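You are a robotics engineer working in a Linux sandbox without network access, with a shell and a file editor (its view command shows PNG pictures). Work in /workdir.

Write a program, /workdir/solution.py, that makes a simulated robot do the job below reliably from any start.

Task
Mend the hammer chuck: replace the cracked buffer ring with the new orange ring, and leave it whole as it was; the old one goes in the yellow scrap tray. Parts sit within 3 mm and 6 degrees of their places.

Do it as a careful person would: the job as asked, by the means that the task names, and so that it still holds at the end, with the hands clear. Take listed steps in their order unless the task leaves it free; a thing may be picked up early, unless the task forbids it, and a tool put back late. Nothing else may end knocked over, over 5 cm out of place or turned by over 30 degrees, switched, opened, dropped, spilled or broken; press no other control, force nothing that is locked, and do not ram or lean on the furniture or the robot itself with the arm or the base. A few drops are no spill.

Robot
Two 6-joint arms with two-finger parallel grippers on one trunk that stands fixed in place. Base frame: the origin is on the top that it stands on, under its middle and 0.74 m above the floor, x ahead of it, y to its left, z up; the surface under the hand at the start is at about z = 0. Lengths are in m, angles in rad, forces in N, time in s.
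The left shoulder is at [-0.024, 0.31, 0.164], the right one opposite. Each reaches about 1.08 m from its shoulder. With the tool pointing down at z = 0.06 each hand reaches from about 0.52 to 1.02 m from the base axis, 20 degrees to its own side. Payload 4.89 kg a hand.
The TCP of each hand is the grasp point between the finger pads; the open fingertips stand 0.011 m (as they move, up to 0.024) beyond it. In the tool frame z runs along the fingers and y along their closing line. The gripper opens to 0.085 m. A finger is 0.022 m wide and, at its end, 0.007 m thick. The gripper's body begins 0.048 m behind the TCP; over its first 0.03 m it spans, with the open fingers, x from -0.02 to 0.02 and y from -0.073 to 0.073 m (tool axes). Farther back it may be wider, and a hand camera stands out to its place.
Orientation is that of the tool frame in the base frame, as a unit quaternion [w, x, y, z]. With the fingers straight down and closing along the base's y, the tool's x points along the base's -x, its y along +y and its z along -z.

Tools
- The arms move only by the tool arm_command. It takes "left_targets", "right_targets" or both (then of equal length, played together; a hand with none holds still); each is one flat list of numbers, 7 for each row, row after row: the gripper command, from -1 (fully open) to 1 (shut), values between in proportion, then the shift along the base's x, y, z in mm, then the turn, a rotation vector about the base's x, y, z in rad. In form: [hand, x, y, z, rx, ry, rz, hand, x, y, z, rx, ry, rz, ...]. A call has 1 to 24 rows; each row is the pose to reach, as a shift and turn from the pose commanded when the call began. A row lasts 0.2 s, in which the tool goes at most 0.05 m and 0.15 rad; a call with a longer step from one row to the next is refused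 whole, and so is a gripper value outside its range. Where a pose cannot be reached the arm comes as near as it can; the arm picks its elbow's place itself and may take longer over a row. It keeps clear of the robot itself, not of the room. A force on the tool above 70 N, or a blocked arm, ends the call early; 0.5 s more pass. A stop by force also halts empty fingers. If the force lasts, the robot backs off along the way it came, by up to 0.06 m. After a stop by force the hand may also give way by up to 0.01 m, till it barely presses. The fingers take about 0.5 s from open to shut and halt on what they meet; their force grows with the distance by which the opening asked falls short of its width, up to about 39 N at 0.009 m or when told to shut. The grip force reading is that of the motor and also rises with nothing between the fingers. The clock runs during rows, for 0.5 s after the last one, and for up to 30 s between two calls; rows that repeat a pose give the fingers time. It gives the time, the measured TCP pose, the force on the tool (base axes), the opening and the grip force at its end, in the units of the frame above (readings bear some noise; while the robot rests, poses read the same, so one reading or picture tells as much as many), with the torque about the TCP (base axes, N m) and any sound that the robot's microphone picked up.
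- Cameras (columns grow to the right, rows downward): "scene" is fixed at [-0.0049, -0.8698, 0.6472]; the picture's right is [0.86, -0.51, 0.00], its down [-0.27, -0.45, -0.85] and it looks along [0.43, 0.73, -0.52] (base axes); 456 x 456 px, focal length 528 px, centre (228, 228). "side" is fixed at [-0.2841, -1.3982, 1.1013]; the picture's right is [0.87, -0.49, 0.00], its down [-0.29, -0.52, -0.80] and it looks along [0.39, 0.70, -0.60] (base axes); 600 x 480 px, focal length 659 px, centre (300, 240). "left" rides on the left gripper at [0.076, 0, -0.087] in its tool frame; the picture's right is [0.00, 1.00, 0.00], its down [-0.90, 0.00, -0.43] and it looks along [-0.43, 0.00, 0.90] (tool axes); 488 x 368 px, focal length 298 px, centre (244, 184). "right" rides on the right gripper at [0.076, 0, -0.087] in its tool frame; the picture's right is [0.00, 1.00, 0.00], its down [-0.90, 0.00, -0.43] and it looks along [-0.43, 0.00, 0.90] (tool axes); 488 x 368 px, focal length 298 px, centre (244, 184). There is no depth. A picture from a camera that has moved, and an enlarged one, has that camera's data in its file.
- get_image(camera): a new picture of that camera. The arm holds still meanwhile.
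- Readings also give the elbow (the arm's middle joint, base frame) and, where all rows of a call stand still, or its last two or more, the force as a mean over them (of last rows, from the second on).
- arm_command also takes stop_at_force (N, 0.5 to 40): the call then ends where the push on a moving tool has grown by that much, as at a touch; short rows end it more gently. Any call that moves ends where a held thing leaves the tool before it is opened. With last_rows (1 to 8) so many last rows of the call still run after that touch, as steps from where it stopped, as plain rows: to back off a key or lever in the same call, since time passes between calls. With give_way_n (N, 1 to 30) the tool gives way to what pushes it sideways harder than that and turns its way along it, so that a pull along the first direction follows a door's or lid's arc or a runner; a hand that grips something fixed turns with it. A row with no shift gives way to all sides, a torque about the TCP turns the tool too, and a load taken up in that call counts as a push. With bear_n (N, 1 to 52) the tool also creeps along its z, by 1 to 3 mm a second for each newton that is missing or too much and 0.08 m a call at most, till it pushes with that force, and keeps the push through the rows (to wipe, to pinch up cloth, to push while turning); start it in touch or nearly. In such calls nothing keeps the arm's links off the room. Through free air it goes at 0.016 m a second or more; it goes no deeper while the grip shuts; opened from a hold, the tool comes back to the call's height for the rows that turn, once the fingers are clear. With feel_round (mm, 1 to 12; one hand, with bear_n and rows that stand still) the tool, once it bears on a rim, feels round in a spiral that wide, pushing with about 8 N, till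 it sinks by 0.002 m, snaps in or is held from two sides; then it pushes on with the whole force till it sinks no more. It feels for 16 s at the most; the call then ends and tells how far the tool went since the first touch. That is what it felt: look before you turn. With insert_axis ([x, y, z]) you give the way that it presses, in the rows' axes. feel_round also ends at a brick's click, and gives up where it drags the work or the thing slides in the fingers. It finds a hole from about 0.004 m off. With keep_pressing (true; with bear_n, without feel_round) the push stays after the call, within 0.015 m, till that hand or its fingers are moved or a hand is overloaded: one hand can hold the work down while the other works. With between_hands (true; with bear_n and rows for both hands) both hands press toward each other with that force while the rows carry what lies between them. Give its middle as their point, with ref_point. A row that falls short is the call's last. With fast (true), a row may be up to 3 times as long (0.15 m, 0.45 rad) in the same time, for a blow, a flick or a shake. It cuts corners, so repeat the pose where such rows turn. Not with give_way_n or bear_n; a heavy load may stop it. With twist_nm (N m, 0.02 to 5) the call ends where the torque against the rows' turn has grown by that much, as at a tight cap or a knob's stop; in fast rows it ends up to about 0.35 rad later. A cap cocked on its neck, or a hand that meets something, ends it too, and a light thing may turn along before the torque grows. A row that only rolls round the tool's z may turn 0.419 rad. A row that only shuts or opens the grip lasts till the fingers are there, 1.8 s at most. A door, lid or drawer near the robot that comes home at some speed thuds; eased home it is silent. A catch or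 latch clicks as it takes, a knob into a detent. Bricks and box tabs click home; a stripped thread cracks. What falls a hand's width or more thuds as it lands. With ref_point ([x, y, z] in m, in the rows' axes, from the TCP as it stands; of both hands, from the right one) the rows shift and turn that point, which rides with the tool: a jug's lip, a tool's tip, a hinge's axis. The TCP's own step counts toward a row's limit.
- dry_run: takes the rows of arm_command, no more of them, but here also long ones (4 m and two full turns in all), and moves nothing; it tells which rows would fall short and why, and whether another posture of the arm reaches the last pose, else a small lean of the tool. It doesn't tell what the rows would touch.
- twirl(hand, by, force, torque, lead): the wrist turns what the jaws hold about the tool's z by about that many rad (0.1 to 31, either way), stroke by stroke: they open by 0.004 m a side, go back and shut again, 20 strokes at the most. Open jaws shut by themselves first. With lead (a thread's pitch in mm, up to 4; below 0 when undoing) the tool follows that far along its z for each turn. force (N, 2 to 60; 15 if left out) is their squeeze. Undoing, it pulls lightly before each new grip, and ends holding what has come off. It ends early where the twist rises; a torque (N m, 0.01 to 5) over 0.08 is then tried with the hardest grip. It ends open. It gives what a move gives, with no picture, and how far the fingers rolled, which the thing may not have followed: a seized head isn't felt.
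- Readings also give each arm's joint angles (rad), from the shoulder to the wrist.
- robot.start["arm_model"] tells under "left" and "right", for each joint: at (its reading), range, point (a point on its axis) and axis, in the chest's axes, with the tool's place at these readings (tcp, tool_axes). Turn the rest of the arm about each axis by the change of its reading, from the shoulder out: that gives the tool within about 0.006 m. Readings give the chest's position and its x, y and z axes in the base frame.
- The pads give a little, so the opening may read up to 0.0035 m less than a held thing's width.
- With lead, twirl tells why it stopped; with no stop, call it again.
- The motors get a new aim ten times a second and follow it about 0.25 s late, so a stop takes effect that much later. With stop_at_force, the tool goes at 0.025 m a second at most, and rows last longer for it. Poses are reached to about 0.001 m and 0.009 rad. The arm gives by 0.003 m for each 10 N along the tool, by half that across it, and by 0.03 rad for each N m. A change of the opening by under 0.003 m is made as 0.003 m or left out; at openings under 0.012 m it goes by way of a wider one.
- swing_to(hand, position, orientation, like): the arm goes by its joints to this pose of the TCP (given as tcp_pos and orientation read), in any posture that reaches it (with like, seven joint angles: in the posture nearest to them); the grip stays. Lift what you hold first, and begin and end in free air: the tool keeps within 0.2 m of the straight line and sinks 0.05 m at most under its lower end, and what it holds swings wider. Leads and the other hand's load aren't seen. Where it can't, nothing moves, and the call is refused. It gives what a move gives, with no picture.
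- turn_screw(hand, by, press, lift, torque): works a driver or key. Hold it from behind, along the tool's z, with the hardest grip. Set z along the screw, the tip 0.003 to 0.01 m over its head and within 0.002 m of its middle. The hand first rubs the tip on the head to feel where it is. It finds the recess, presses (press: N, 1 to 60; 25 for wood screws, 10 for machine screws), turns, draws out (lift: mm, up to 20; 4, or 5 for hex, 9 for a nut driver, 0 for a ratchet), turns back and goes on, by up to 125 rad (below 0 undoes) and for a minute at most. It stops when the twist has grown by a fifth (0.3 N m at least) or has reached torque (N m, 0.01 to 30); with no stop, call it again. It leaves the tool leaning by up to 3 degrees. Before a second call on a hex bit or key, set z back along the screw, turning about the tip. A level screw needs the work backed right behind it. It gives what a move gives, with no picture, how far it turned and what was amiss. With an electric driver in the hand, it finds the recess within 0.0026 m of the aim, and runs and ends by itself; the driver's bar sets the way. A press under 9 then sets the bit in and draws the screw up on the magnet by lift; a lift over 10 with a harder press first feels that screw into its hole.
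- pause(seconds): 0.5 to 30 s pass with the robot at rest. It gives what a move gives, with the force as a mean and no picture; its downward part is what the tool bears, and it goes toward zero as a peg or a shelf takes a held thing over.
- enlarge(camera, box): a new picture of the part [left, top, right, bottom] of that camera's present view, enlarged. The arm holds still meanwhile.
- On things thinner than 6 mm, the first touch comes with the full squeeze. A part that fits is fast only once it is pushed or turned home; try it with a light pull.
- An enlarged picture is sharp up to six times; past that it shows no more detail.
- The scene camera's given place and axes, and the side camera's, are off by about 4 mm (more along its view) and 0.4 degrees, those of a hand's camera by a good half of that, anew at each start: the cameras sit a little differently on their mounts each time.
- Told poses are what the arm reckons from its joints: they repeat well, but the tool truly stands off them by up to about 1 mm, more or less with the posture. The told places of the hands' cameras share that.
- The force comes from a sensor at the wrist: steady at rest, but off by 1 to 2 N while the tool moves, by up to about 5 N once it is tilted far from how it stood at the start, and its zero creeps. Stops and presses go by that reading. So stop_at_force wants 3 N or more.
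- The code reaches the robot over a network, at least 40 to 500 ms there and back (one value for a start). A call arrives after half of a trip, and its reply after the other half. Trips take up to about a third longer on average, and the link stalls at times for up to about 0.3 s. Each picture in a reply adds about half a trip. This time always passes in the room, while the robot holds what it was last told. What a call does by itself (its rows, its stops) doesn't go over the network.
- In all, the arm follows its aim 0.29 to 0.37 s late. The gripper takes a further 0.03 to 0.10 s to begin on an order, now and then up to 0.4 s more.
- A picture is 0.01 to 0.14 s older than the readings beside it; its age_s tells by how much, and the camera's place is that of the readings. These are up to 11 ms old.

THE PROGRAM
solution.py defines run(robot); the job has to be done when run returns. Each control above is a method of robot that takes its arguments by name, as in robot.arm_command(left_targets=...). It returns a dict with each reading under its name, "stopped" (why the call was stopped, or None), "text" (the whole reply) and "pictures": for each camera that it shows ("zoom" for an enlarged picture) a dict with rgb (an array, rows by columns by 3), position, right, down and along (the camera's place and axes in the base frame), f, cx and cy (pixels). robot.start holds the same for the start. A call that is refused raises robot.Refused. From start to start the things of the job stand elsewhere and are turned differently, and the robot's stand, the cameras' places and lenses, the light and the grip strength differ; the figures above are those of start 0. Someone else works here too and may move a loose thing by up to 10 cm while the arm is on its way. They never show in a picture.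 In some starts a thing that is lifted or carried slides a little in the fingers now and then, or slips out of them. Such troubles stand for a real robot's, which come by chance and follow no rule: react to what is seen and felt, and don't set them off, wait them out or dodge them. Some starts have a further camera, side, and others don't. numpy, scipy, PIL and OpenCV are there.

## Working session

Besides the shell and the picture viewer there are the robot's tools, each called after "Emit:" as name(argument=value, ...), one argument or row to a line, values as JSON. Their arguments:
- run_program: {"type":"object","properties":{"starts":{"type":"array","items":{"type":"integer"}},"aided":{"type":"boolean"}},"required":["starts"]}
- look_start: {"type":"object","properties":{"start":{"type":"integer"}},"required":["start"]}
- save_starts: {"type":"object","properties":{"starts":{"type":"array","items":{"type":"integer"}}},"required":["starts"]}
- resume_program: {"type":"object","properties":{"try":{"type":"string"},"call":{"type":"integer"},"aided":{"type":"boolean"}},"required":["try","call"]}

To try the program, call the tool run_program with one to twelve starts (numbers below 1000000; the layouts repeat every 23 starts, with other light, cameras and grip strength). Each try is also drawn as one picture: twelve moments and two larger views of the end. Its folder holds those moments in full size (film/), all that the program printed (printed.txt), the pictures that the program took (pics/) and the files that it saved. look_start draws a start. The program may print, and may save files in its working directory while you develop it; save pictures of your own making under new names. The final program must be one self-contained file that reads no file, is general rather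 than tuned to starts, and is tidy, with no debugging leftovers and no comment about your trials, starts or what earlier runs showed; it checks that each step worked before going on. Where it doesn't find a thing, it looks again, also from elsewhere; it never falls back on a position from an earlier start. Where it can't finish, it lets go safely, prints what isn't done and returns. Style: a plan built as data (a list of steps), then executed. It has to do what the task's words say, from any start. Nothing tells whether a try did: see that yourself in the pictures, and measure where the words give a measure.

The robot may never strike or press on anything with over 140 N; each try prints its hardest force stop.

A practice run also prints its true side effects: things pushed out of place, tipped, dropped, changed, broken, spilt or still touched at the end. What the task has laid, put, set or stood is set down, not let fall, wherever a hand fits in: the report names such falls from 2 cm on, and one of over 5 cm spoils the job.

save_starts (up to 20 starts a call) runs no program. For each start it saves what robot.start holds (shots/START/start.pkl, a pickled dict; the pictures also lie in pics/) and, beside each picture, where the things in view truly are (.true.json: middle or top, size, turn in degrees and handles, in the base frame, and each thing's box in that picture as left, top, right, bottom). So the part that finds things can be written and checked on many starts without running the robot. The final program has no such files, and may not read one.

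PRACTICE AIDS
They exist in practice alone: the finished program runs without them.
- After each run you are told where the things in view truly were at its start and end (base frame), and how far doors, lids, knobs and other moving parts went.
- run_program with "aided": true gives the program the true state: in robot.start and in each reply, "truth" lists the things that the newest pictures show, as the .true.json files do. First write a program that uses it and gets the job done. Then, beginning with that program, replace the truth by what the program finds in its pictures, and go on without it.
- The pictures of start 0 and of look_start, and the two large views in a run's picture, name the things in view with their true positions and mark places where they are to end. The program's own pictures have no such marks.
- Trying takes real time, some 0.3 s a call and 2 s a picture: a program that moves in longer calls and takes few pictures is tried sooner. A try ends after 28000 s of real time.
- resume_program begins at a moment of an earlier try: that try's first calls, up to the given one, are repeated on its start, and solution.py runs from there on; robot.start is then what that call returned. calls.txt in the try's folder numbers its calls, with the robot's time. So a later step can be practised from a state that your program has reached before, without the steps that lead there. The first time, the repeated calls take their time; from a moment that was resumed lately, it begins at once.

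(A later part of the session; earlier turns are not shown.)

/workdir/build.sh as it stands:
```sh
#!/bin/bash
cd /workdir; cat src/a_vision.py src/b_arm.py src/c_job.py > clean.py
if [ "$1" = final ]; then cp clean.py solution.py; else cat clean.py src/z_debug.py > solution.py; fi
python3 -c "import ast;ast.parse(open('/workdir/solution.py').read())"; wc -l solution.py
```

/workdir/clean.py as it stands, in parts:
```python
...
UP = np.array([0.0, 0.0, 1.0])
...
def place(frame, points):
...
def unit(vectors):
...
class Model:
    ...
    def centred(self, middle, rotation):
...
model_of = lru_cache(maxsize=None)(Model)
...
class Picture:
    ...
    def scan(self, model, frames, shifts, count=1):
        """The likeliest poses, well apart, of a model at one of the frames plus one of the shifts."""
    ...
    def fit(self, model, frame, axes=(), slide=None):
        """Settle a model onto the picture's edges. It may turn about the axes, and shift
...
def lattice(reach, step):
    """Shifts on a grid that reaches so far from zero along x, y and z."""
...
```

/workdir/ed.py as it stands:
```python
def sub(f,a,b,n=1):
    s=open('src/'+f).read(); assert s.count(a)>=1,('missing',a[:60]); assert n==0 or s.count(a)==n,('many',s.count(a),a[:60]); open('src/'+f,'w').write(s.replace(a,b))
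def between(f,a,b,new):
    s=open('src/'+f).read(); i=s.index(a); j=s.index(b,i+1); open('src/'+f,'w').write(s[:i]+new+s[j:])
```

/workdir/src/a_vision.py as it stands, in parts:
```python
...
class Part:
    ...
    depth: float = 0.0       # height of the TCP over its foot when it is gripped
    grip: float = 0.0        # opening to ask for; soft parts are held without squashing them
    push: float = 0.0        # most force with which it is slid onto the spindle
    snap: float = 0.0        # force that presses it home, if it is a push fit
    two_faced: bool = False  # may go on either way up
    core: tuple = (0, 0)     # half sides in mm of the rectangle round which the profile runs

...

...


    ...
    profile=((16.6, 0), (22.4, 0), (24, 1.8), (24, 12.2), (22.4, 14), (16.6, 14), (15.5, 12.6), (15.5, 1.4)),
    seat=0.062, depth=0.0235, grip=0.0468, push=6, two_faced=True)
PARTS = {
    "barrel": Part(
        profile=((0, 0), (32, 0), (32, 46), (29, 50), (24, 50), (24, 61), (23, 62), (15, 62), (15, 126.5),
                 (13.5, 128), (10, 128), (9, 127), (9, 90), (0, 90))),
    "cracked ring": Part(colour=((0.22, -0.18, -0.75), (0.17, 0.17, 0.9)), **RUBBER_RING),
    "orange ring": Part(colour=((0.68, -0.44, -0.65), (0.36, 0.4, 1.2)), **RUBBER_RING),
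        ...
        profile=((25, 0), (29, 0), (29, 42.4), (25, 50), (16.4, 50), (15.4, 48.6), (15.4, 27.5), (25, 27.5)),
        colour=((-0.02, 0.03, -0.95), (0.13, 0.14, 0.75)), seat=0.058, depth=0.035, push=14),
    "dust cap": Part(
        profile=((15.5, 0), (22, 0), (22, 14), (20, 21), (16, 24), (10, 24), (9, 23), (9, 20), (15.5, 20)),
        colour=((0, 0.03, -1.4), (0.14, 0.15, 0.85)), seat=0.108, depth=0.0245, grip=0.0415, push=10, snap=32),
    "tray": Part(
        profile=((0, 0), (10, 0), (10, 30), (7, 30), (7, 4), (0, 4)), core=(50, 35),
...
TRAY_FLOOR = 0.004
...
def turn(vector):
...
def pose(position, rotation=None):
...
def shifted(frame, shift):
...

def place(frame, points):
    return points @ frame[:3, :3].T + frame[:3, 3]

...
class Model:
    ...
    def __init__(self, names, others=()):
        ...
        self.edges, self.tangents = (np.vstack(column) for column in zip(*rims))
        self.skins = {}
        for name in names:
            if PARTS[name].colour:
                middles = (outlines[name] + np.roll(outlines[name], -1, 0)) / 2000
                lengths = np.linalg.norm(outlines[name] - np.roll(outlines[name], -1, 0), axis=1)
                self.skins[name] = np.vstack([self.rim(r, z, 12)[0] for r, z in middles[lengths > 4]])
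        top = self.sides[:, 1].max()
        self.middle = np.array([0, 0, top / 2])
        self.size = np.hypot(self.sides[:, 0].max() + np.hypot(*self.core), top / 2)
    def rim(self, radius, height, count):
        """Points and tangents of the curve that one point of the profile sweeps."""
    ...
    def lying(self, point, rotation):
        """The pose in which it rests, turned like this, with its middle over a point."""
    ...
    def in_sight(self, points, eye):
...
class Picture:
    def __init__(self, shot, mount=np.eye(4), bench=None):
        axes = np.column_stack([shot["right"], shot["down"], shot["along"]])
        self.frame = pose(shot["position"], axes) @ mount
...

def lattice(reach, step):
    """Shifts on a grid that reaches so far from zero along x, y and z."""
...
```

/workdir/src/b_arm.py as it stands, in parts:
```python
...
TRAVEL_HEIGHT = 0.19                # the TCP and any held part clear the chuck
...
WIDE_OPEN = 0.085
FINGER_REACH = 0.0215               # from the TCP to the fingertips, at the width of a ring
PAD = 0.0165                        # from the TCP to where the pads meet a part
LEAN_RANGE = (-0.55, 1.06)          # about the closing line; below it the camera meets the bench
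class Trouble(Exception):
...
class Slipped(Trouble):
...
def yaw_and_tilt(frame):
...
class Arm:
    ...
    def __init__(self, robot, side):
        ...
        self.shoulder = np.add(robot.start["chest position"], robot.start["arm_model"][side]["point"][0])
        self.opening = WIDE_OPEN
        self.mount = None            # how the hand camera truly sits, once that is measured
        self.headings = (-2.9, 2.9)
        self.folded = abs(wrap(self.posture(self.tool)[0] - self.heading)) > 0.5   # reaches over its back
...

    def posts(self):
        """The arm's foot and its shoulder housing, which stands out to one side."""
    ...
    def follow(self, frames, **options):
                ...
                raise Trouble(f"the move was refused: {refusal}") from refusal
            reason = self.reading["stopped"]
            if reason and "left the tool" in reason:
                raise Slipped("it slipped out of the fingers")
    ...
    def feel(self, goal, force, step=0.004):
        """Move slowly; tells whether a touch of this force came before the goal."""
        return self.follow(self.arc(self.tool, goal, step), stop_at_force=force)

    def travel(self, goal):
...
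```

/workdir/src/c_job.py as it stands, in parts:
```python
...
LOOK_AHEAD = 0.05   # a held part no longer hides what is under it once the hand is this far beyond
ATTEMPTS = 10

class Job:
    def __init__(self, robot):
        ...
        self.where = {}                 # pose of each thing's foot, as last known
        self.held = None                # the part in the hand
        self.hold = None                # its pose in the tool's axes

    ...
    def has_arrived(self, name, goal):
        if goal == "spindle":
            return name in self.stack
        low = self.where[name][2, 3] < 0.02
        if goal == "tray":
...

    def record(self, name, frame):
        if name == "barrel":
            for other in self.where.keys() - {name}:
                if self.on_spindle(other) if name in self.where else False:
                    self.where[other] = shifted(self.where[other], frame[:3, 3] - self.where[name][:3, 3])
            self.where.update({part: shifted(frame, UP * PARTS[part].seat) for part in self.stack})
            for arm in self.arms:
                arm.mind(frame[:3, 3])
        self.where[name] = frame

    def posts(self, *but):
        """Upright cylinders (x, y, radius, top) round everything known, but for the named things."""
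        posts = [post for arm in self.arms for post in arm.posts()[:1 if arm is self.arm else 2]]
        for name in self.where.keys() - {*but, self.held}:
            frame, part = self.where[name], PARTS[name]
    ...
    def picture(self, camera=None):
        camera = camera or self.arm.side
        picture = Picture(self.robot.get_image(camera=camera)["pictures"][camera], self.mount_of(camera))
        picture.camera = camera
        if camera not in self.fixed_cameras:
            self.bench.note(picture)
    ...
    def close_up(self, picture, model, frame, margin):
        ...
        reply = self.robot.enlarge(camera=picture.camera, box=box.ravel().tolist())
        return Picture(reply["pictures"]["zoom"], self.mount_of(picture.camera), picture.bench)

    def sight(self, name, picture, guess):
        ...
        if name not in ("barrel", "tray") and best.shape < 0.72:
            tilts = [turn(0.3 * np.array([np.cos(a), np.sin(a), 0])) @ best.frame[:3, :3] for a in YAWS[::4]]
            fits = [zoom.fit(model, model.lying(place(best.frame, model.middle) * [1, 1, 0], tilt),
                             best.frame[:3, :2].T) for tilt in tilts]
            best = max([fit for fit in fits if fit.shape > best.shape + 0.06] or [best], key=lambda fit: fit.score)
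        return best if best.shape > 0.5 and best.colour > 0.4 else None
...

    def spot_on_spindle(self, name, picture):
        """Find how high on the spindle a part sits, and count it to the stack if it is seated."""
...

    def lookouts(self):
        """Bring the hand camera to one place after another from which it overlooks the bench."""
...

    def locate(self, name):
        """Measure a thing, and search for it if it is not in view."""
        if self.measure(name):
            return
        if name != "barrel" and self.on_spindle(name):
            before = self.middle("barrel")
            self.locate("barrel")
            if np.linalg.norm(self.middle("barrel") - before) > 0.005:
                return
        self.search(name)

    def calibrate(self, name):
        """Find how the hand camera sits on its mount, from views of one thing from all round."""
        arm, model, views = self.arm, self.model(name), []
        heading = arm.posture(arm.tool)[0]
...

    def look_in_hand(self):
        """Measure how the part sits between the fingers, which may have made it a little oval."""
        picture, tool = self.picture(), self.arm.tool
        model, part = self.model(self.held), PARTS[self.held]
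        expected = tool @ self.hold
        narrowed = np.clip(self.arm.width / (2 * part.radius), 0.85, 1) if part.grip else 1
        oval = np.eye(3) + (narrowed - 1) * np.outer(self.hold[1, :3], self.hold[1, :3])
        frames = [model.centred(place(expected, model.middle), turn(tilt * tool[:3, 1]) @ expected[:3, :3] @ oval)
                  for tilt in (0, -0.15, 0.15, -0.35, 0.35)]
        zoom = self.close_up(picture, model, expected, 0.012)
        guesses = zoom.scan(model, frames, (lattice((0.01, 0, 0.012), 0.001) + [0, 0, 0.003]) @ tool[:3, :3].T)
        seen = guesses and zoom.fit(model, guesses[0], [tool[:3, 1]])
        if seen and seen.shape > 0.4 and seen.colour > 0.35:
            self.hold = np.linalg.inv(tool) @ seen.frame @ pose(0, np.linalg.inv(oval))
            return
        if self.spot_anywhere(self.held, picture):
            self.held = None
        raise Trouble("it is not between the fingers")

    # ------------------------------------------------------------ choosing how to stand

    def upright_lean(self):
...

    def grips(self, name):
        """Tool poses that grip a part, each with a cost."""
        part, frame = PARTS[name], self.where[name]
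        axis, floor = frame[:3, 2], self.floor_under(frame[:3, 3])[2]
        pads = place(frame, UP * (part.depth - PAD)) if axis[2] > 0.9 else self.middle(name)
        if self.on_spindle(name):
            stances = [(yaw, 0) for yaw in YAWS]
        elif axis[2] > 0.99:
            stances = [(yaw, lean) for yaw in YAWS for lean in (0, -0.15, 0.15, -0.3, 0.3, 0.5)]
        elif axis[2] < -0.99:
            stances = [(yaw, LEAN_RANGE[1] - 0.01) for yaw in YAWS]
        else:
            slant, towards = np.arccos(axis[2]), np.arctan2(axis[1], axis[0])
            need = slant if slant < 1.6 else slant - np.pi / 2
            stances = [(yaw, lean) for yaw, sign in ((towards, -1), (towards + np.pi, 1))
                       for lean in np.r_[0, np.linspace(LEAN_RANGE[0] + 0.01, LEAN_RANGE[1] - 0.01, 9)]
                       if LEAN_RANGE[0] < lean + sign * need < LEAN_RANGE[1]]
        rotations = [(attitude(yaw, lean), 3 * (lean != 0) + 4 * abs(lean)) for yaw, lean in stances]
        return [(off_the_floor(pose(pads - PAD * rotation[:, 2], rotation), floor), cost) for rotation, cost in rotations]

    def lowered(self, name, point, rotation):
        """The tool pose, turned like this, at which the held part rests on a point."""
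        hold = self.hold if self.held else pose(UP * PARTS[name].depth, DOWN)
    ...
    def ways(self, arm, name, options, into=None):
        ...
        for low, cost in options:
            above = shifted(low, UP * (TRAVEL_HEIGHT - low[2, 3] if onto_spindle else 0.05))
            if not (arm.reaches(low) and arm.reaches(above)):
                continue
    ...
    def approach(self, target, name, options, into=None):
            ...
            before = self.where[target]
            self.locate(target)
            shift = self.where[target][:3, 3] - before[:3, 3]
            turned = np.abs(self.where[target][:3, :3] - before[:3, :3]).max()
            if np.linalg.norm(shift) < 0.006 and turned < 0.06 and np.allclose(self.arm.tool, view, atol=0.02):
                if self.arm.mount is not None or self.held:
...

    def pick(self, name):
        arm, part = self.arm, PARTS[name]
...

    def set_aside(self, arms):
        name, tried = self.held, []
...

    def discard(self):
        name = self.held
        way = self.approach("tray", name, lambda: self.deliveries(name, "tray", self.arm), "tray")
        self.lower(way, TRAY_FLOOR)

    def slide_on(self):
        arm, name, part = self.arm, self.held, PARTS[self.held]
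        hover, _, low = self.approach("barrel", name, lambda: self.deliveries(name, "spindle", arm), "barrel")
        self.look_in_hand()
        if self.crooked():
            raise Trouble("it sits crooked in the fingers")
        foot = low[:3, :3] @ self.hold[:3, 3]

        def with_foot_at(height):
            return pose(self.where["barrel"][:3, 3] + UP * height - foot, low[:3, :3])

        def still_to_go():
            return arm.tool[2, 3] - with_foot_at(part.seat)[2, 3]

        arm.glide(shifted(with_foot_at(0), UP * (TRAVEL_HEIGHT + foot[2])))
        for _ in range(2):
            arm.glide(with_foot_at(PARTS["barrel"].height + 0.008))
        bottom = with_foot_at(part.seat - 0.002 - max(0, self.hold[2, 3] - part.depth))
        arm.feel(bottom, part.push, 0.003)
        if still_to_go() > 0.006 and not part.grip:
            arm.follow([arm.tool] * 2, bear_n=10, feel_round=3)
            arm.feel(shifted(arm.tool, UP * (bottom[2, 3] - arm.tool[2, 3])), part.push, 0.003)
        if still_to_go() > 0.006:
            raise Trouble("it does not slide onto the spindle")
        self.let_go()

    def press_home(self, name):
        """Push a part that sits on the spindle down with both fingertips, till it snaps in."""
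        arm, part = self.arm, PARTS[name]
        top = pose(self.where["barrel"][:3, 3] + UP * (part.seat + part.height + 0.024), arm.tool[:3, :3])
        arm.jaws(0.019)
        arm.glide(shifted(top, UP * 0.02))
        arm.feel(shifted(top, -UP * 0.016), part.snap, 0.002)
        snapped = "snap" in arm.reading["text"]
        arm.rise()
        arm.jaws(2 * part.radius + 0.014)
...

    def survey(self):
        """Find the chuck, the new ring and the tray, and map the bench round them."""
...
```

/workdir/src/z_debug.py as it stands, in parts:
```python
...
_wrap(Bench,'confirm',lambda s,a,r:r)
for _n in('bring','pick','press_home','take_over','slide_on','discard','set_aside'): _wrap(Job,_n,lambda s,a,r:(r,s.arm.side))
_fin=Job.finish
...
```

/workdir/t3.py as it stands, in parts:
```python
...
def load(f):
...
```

View /tmp/m.png

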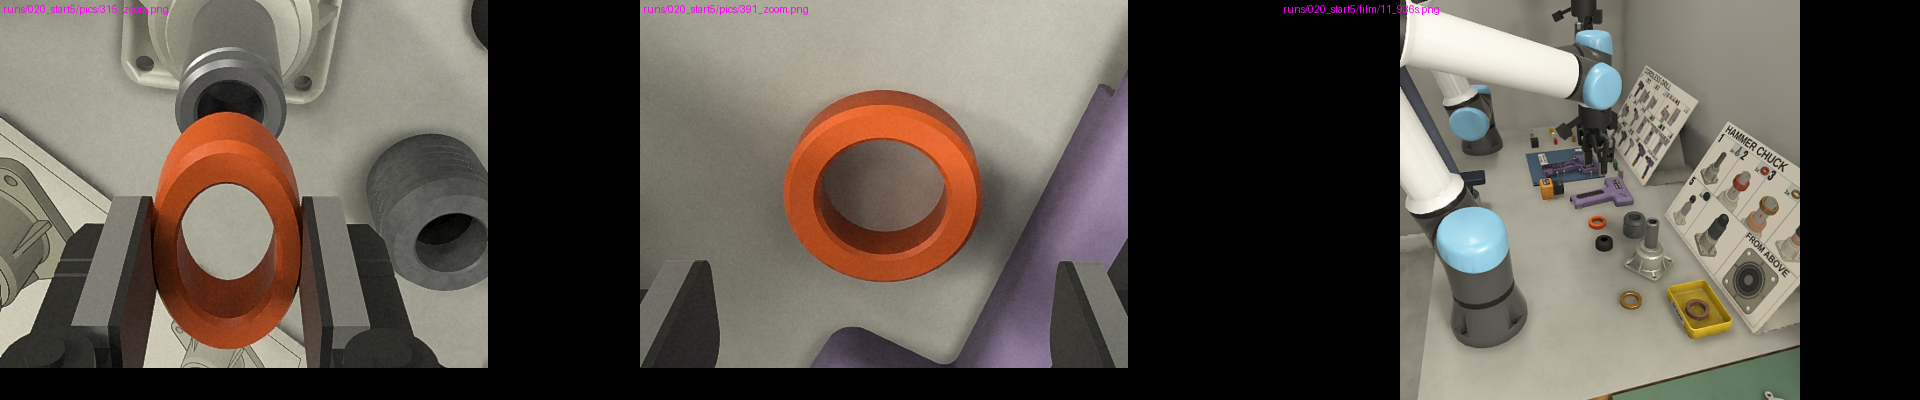

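```bash
cd /workdir && cat t3.py | head -20; grep -h "^calibrate" runs/020_start5/log.txt; cat > /tmp/t.py <<'EOF'
import sys; sys.path.insert(0,'/workdir')
from clean import *
import json
from PIL import Image
f='/workdir/runs/020_start5/pics/315_zoom'
d=json.load(open(f+'.json')); d['rgb']=np.array(Image.open(f+'.png').convert('RGB'))
p=Picture(d,bench=np.array([0.0,-0.05,np.log(170.)]))
m=model_of(('orange ring',))
y=np.array(d['right']); y[2]=0; y=unit(y); x=np.cross(y,UP)
for sx in (1,1.05,1.1,1.15,1.2,1.25,1.3):
  for sy in (0.6,):
    R=np.column_stack([x*sx,y*sy,UP])
    fr=m.centred(np.array([.4284,-.356,.184]),R)
    g=p.scan(m,[fr],lattice((0.005,0.005,0.005),0.001))
    s=p.fit(m,g[0] if g else fr,[y]); print(sx,sy,round(s.shape,2),np.round(1000*place(s.frame,m.middle),1))
EOF
python3 /tmp/t.py
```

```text
import sys,pickle,time,json; sys.path.insert(0,'src')
from a_vision import *
from lay import truth
from PIL import Image
def load(f):
    j=json.load(open(f[:-4]+'.json')); j['rgb']=np.array(Image.open(f).convert('RGB')); return j
if __name__=='__main__':
  R={}
  for i in range(23):
    s=pickle.load(open(f'shots/{i}/start.pkl','rb')); T=truth(i)
    for cam,shot in s['pictures'].items():
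        p=Picture(shot); tj=json.load(open(f'shots/{i}/pics/000_{cam}.true.json')); vis={t['name'] for t in tj['things']}
        for tn,n in(('orange ring','orange ring'),('yellow scrap tray','tray'),('black dust cap','dust cap'),('grey grip sleeve','grip sleeve')):
            if tn not in vis or cam=='side': continue
            t=T[tn]; m=model_of((n,),() if n in('tray','orange ring') else tuple(a for a in ASSEMBLED if a!=n)); fr=pose([*t['centre'][:2],t['foot_top_z'][0]],turn(UP*np.radians(t['yaw'])))
            sk=m.skins[n]; sk=sk[m.in_sight(sk,place(np.linalg.inv(fr),p.frame[:3,3]))]
            if not len(sk): continue
            b=p.scan(m,[fr],lattice((.009,.009,0),.0015))
            if not b: print('none',i,cam,n); continue
            g=p.fit(m,b[0]); 
calibrate ['barrel'] (2.7 -1.2 1.0)(0.9 1.5 -0.2) 0.8s
1 0.6 0.9 [ 430.4 -357.6  185.3]
1.05 0.6 0.88 [ 431.1 -356.9  184.1]
1.1 0.6 0.84 [ 431.5 -356.5  183.4]
1.15 0.6 0.77 [ 431.4 -356.6  183.5]
1.2 0.6 0.58 [ 429.8 -358.2  184. ]
1.25 0.6 0.66 [ 431.7 -356.3  183.3]
1.3 0.6 0.37 [ 432.2 -355.9  183. ]
```

```bash
cd /workdir && cp -r src src_v1 && cat > /tmp/e.py <<'EOF'
import sys; sys.path.insert(0,'/workdir')
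from ed import *
A,B,C='a_vision.py','b_arm.py','c_job.py'
# ---- parts
sub(A,'''    grip: float = 0.0        # opening to ask for; soft parts are held without squashing them
    push: float = 0.0        # most force with which it is slid onto the spindle
    snap: float = 0.0        # force that presses it home, if it is a push fit
''','''    grip: float = 0.0        # opening at which a soft part is held and stays round
    push: float = 0.0        # force with which it is pressed onto its seat
    snaps: bool = False      # a push fit, which is heard to go home
''')
sub(A,'grip=0.0468, push=6,','grip=0.0468, push=8,')
sub(A,'grip=0.0415, push=10, snap=32)','grip=0.0415,\n        push=28, snaps=True)')
sub(A,'depth=0.035, push=14)','depth=0.035, push=12)')
between(A,'        self.skins = {}\n','        top = self.sides','''        self.skins = {}
        for name in names:
            following = np.roll(outlines[name], -1, 0)
            middles = (outlines[name] + following)[np.linalg.norm(following - outlines[name], axis=1) > 4] / 2000
            skin = np.vstack([self.rim(r, z, 12)[0] for r, z in middles])
            if PARTS[name].colour and self.in_sight(skin, np.array([0.15, 0, 0.3])).sum() >= 6:
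                self.skins[name] = skin
''')
sub(A,'''    def __init__(self, shot, mount=np.eye(4), bench=None):
''','''    def __init__(self, shot, camera=None, mount=np.eye(4), bench=None):
        self.camera = camera
''')
# ---- arm
sub(B,'''        self.opening = WIDE_OPEN
''','''        self.opening = WIDE_OPEN
        self.heard_snap = False
''')
sub(B,'''            reason = self.reading["stopped"]
''','''            self.heard_snap |= any(line.startswith("heard") and "snap" in line
                                   for line in self.reading["text"].splitlines())
            reason = self.reading["stopped"]
''')
sub(B,'''        return self.follow(self.arc(self.tool, goal, step), stop_at_force=force)
''','''        step = max(step, np.linalg.norm(goal[:3, 3] - self.tool[:3, 3]) / 20)
        return self.follow(self.arc(self.tool, goal, step), stop_at_force=force)
''')
sub(B,'''def place(frame''','''def place(frame''',0) if False else None
sub(A,'''def place(frame, points):''','''def at_height(frame, height):
    return shifted(frame, UP * (height - frame[2, 3]))


def place(frame, points):''')
# ---- job
sub(C,'''        self.held = None                # the part in the hand
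''','''        self.unsure = set()             # things that have to be looked for again
        self.snapped = set()            # push fits that were heard to go home
        self.obstacles = []             # posts where the fingers met something during this step
        self.held = None                # the part in the hand
''')
sub(C,'''            return name in self.stack
''','''            return name in self.stack and (name in self.snapped or not PARTS[name].snaps)
''')
between(C,'    def record(self','    def posts(','''    def record(self, name, frame):
        """Note where a thing is; the chuck takes its parts along."""
        if name == "barrel":
            if name in self.where:
                for part in [part for part in self.where if part != name and self.on_spindle(part)]:
                    self.where[part] = shifted(self.where[part], frame[:3, 3] - self.where[name][:3, 3])
            self.where.update({part: shifted(frame, UP * PARTS[part].seat) for part in self.stack})
            for arm in self.arms:
                arm.mind(frame[:3, 3])
        self.where[name] = frame
        self.unsure.discard(name)

''')
sub(C,'''        posts = [post for arm in self.arms for post in arm.posts()[:1 if arm is self.arm else 2]]
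''','''        posts = self.obstacles + [post for arm in self.arms for post in arm.posts()[:1 if arm is self.arm else 2]]
''')
sub(C,'''["pictures"][camera], self.mount_of(camera))
        picture.camera = camera
''','''["pictures"][camera], camera, self.mount_of(camera))
''')
sub(C,'''["zoom"], self.mount_of(picture.camera), picture.bench)''','''["zoom"], picture.camera, self.mount_of(picture.camera), picture.bench)''')
between(C,'    def spot_on_spindle(','    def lookouts(','''    def sight_on_spindle(self, name, zoom, chuck):
        """The best fit of a part that is threaded on the spindle at any height, or perched on its tip."""
        tip, model = PARTS["barrel"].height, model_of((name,), ("barrel",))
        heights = np.arange(PARTS[name].seat - 0.012, tip + 0.003, 0.001)
        fits = [zoom.fit(model, guess, slide=UP) for guess in zoom.scan(model, [chuck], heights[:, None] * UP)]
        if fits and fits[0].shape > 0.62 and fits[0].frame[2, 3] < chuck[2, 3] + tip - 0.015:
            return fits[0]
        fits += [zoom.fit(model, fit.frame, np.eye(3)[:2]) for fit in fits]
        model = self.model(name)
        frames = [model.centred(chuck[:3, 3] + UP * (tip + 0.002), tilt)
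                  for tilt in [np.eye(3), *tilts(0.2), *tilts(0.4), *tilts(0.65)]]
        fits += [zoom.fit(model, guess, np.eye(3)[:2])
                 for guess in zoom.scan(model, frames, lattice((0.008, 0.008, 0.012), 0.002))]
        centred = [fit for fit in fits if np.linalg.norm((place(fit.frame, model.middle) - chuck[:3, 3])[:2]) < 0.011]
        return max(centred, key=lambda fit: fit.score, default=None)

    def spot_on_spindle(self, name, picture):
        """Measure the chuck and a part on its spindle, which counts to the stack if it is seated."""
        part, below = PARTS[name], [other for other in self.stack if other != name]
        model = model_of(tuple(below), (name,))
        zoom = self.close_up(picture, model_of((*below, name)), self.where["barrel"], 0.016)
        guesses = zoom.scan(model, [self.where["barrel"]], lattice((0.015, 0.015, 0), 0.001))
        chuck = guesses and zoom.fit(model, guesses[0])
        if not chuck or chuck.shape < 0.45 or self.settled("barrel", chuck) is None:
            self.unsure.add("barrel")
            return False
        self.stack = below
        self.record("barrel", self.settled("barrel", chuck))
        seen = self.sight_on_spindle(name, zoom, chuck.frame)
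        if not seen or seen.shape < 0.45 or seen.colour < 0.4:
            return False
        frame = shifted(seen.frame, self.where["barrel"][:3, 3] - chuck.frame[:3, 3])
        if abs(frame[2, 3] - self.where["barrel"][2, 3] - part.seat) < 0.003 and frame[2, 2] > 0.995:
            self.stack.append(name)
            frame = shifted(self.where["barrel"], UP * part.seat)
        self.record(name, frame)
        return True

    def measure(self, name):
        """Measure a thing from where the hand is; tells whether it is in view."""
        picture = self.picture()
        self.unsure.add(name)
        if name != "barrel" and self.on_spindle(name):
            self.spot_on_spindle(name, picture)
        else:
            self.spot(name, picture, self.where[name])
        return name not in self.unsure or name not in self.stack[1:] and self.spot_anywhere(name, picture)

''')
between(C,'    def locate(','    def calibrate(','''    def locate(self, name):
        """Measure a thing. If it is not in view, look at the spindle and then everywhere."""
        if self.measure(name):
            return
        if name not in ("barrel", "tray"):
            if "barrel" in self.unsure:
                self.locate("barrel")
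            self.take_over(self.bringers(name, "spindle")[0])
            self.approach("barrel", name, lambda: self.deliveries(name, "spindle", self.arm), "barrel")
            if self.spot_on_spindle(name, self.picture()):
                return
        self.search(name)

''')
sub(C,'''            tilts = [turn(0.3 * np.array([np.cos(a), np.sin(a), 0])) @ best.frame[:3, :3] for a in YAWS[::4]]
            fits = [zoom.fit(model, model.lying(place(best.frame, model.middle) * [1, 1, 0], tilt),
                             best.frame[:3, :2].T) for tilt in tilts]
''','''            floor = place(best.frame, model.middle) * [1, 1, 0]
            fits = [zoom.fit(model, model.lying(floor, tilt @ best.frame[:3, :3]), best.frame[:3, :2].T)
                    for tilt in tilts(0.3)]
''')
sub(A,'''def lattice(reach, step):''','''def tilts(angle):
    """Turns by this angle about level axes all round."""
    return [turn(angle * np.array([np.cos(yaw), np.sin(yaw), 0])) for yaw in np.arange(8) * np.pi / 4]


def lattice(reach, step):''')
between(C,'    def look_in_hand(','    # ------------------------------------------------------------ choosing','''    def look_in_hand(self):
        """Measure how the part sits between the fingers, which may have squashed it to an oval."""
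        if self.fingers_empty():
            raise Slipped("the fingers are empty")
        picture, tool = self.picture(), self.arm.tool
        model, part = self.model(self.held), PARTS[self.held]
        expected = tool @ self.hold
        narrowed = min(self.arm.width / (2 * part.radius), 1) if part.grip else 1
        oval = np.eye(3) + (narrowed - 1) * np.outer(self.hold[1, :3], self.hold[1, :3])
        for leans, reach in (((0, -0.15, 0.15, -0.35, 0.35), 0.012), (np.arange(-8, 9) * 0.2, 0.024)):
            rotations = [turn(lean * tool[:3, 1]) @ expected[:3, :3] @ oval for lean in leans]
            frames = [model.centred(place(expected, model.middle), rotation) for rotation in rotations]
            zoom = self.close_up(picture, model, expected, reach)
            guesses = zoom.scan(model, frames, lattice((0.012, 0, reach), 0.001) @ tool[:3, :3].T)
            seen = guesses and zoom.fit(model, guesses[0], [tool[:3, 1]])
            if seen and seen.shape > 0.5 and seen.colour > 0.35:
                self.hold = np.linalg.inv(tool) @ seen.frame @ pose(0, np.linalg.inv(oval))
                return
        raise Trouble("it is not seen between the fingers")

''')
between(C,'    def grips(','    def lowered(','''    def grips(self, name):
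        """Tool poses that grip a part, each with a cost."""
        part, frame = PARTS[name], self.where[name]
        axis, floor = frame[:3, 2], self.floor_under(frame[:3, 3])[2]
        slant, towards = np.arccos(np.clip(axis[2], -1, 1)), np.arctan2(axis[1], axis[0])
        pads = place(frame, UP * (part.depth - PAD)) if slant < 0.45 else self.middle(name)
        if self.on_spindle(name):
            stances = [(towards + yaw, 0) for yaw in YAWS]
        elif slant < 0.45:
            stances = [(towards + yaw, lean) for yaw in YAWS for lean in (0, -0.15, 0.15, -0.3, 0.3, 0.5)]
        elif slant > 3:
            stances = [(yaw, LEAN_RANGE[1] - 0.01) for yaw in YAWS]
        else:
            need = slant if slant < 1.6 else slant - np.pi / 2
            stances = [(yaw, lean) for yaw, sign in ((towards, -1), (towards + np.pi, 1))
                       for lean in np.r_[0, np.linspace(LEAN_RANGE[0] + 0.01, LEAN_RANGE[1] - 0.01, 9)]
                       if LEAN_RANGE[0] < lean + sign * need < LEAN_RANGE[1]]
        return [(off_the_floor(pose(pads - PAD * attitude(yaw, lean)[:, 2], attitude(yaw, lean)), floor),
                 3 * (lean != 0) + 4 * abs(lean) + 20 * np.sin(slant) * abs(np.sin(yaw - towards)))
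                for yaw, lean in stances]

''')
sub(C,'''            above = shifted(low, UP * (TRAVEL_HEIGHT - low[2, 3] if onto_spindle else 0.05))
''','''            above = at_height(low, TRAVEL_HEIGHT if onto_spindle else low[2, 3] + 0.05)
''')
sub(C,'''            self.locate(target)
            shift =''','''            if not self.measure(target):
                raise Trouble(f"the {target} is not where it was")
            shift =''')
sub(C,'''turned < 0.06 and np.allclose(self.arm.tool, view, atol=0.02):''','''turned < 0.06:''')
between(C,'    def pick(','    def set_aside(','''    def bringers(self, name, goal):
        """The arms that can take a part to its goal."""
        into = "barrel" if goal == "spindle" else goal
        arms = [arm for arm in self.by_turn()
                if goal == "bench" or self.ways(arm, name, self.deliveries(name, goal, arm), into)]
        if not arms:
            self.unsure.add(into)
            raise Trouble(f"neither hand can get to the {goal}")
        return arms

    def pick(self, name, firmly):
        """Grip a part and lift it. A soft one is left round till it is clear, and after that unless firmly."""
        arm, part = self.arm, PARTS[name]
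        arm.jaws(2 * part.radius + 0.014)
        _, above, low = self.approach(name, name, lambda: self.grips(name))
        on_spindle, before = self.on_spindle(name), self.middle(name)
        if not on_spindle:
            self.reach_down(above, 0.005)
            if not self.measure(name) or np.linalg.norm(self.middle(name) - before) > 0.005:
                raise Trouble("it is no longer under the hand")
            low = shifted(low, (self.middle(name) - before) * [1, 1, 0])
        arm.glide(at_height(low, above[2, 3]))
        self.reach_down(low, 0.003)
        arm.jaws(part.grip)
        self.stack = [other for other in self.stack if other != name]
        self.snapped.discard(name)
        self.held, self.hold = name, np.linalg.inv(arm.tool) @ self.where[name]
        if self.fingers_empty():
            raise Trouble("the fingers closed on nothing")
        if on_spindle and arm.feel(at_height(arm.tool, above[2, 3]), 25):
            self.let_go()
            raise Trouble("it sticks on the spindle")
        arm.rise()
        if firmly and part.grip:
            arm.jaws(0)
        self.look_in_hand()

    def reach_down(self, goal, step):
        """Lower the open hand; where the fingers meet something, they keep away for the rest of the step."""
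        arm = self.arm
        if arm.feel(goal, 7, step) and arm.tool[2, 3] > goal[2, 3] + 0.003:
            tips = place(arm.tool, np.array([[0, side * (arm.opening / 2 + 0.007), FINGER_REACH] for side in (-1, 1)]))
            self.obstacles += [(x, y, 0.001, z) for x, y, z in tips if z < 0.05]
            raise Trouble("the fingers met something on the way down")

    def fingers_empty(self):
        return self.arm.width < PARTS[self.held].radius

    def crooked(self):
        return abs(self.upright_lean()) > 0.12

    def let_go(self, wider=0.012):
        """Open the fingers and lift them clear."""
        name, self.held = self.held, None
        self.where[name] = self.arm.tool @ self.hold
        self.arm.jaws(2 * PARTS[name].radius + wider)
        self.arm.rise()

    def lower(self, way, floor):
        """Go down a way till the held part rests, and let it go there."""
        arm, (hover, above, low) = self.arm, way
        arm.glide(hover)
        if not arm.feel(above, 8, 0.005):
            arm.feel(off_the_floor(shifted(low, -UP * 0.008), floor - 0.002), 4, 0.002)
        if arm.tool[2, 3] > low[2, 3] + 0.018:
            self.obstacles.append((*low[:2, 3], 0.01, 0.001))
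            raise Trouble("something lies where it was to be set down")
        self.let_go(0.012 if floor == 0 else 0.008)

''')
between(C,'    def discard(','    def survey(','''    def discard(self):
        name = self.held
        way = self.approach("tray", name, lambda: self.deliveries(name, "tray", self.arm), "tray")
        self.unsure.add("tray")
        self.lower(way, TRAY_FLOOR)

    def slide_on(self):
        """Thread the held part onto the spindle and press it onto its seat."""
        arm, name, part = self.arm, self.held, PARTS[self.held]
        low = self.approach("barrel", name, lambda: self.deliveries(name, "spindle", arm), "barrel")[-1]
        self.look_in_hand()
        lean = self.upright_lean() if abs(self.upright_lean()) > 0.03 else 0
        rotation = attitude(yaw_and_tilt(low)[0], lean)
        tip = self.where["barrel"][:3, 3] + UP * PARTS["barrel"].height
        poised = pose(tip + UP * 0.008 - rotation @ self.hold[:3, 3], rotation)
        if self.crooked() or lean and not arm.reaches(poised):
            raise Trouble("it sits crooked in the fingers")
        for goal in (at_height(poised, TRAVEL_HEIGHT), poised, poised):
            arm.glide(goal)
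        if part.grip:
            self.work_over(tip)
            arm.jaws(0)
        arm.heard_snap = False
        seated = self.where["barrel"][2, 3] + part.seat + max(self.hold[2, 3], FINGER_REACH)
        beyond = seated - 0.006 - 0.0005 * part.push
        touched = arm.feel(at_height(arm.tool, beyond), part.push, 0.002)
        if arm.tool[2, 3] > seated + 0.006 and not part.grip:
            arm.follow([arm.tool] * 2, bear_n=10, feel_round=3)
            touched = arm.feel(at_height(arm.tool, beyond), part.push, 0.002)
        if not touched:
            raise Trouble("the spindle was not under it")
        if arm.tool[2, 3] > seated + 0.006 and (arm.tool @ self.hold)[2, 3] > tip[2] - 0.008 - 0.03 * (name == "grip sleeve"):
            raise Trouble("it does not slide onto the spindle")
        self.let_go()
        if arm.heard_snap:
            self.snapped.add(name)

    def work_over(self, tip):
        """Coax a lightly held part over the spindle's tip, till its middle is past. Off to the side
        it tips towards its overhang; off along the closing line it stays behind, level."""
        arm, middle = self.arm, self.model(self.held).middle
        nudges, aside = [0.001, -0.002, 0.003], np.zeros(3)
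        for _ in range(8):
            part = arm.tool @ self.hold
            to_go = place(part, middle)[2] - tip[2] + 0.0055
            if to_go < 0.0015:
                return
            step = min(to_go, 0.004 if aside.any() else 0.006 + max(0, part[2, 3] - tip[2]))
            frames = [shifted(arm.tool, aside - UP * down) for down in np.linspace(0, step, 8)]
            before = self.hold[2, 3]
            arm.follow(frames, stop_at_force=6)
            self.look_in_hand()
            slant = (arm.tool @ self.hold)[:3, 2] * [1, 1, 0]
            if np.linalg.norm(slant) > 0.4 or self.hold[2, 3] < 0.01:
                break
            if np.linalg.norm(slant) > 0.08:
                aside = -unit(slant) * min(0.012 * np.linalg.norm(slant), 0.002)
            elif before - self.hold[2, 3] > 0.0025 and nudges:
                aside = nudges.pop(0) * arm.tool[:3, 1]
            else:
                aside = np.zeros(3)
        raise Trouble("it does not go over the tip of the spindle")

    def carry(self, name, goal):
        """Take a part one leg nearer to its goal: by way of the bench if one hand cannot do it all."""
        takers = [arm for arm in self.by_turn() if self.ways(arm, name, self.grips(name))]
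        if not takers:
            self.obstacles = []
            raise Trouble("neither hand can get to it")
        bringers = self.bringers(name, goal)
        arm = ([arm for arm in takers if arm in bringers] + takers)[0]
        self.take_over(arm)
        self.pick(name, firmly=goal != "spindle" or arm not in bringers)
        if arm not in bringers:
            self.set_aside([arm, bringers[0]])
        elif goal == "tray":
            self.discard()
        elif goal == "bench" or self.crooked():
            self.set_aside([arm])
        else:
            self.slide_on()

    def empty_hand(self):
        """Lift the hand clear, and set down what it may still be holding after a mishap."""
        self.arm.rise()
        if self.held:
            self.arm.jaws(0)
            if self.fingers_empty():
                return self.let_go()
            with suppress(Trouble):
                self.look_in_hand()
            self.set_aside([self.arm])

    def bring(self, name, goal):
        """Do one step of the plan, and see that it is done."""
        self.obstacles = []
        for attempt in range(ATTEMPTS):
            try:
                if attempt:
                    self.empty_hand()
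                    for thing in sorted(self.unsure & {"barrel", "tray"}) + [name]:
                        self.locate(thing)
                    if self.has_arrived(name, goal):
                        return
                self.carry(name, goal)
            except Trouble as trouble:
                print(f"{name}: {trouble}")
        raise Trouble(f"the {name} could not be brought to the {goal}")

''')
sub(C,'ATTEMPTS = 10','ATTEMPTS = 14')
sub('z_debug.py',"'press_home',","'work_over',")
EOF
python3 /tmp/e.py && ./build.sh && grep -n "hold\b.*y\b" /dev/null; sed -n '/fit \[\]/p' runs/013_start12/log.txt | tail -0; grep -h -B1 "^look_in_hand \[\] [a-z]" runs/01[2378]_start*/log.txt runs/020*/log.txt | grep "^fit" | sed 's/.*shape \([0-9.]*\) col \([0-9.]*\).*/\1/' | sort | head -8 | tr '\n' ' '
```

```text
1292 solution.py
0.50 0.68 0.68 0.70 0.71 0.71 0.72 0.72 
```

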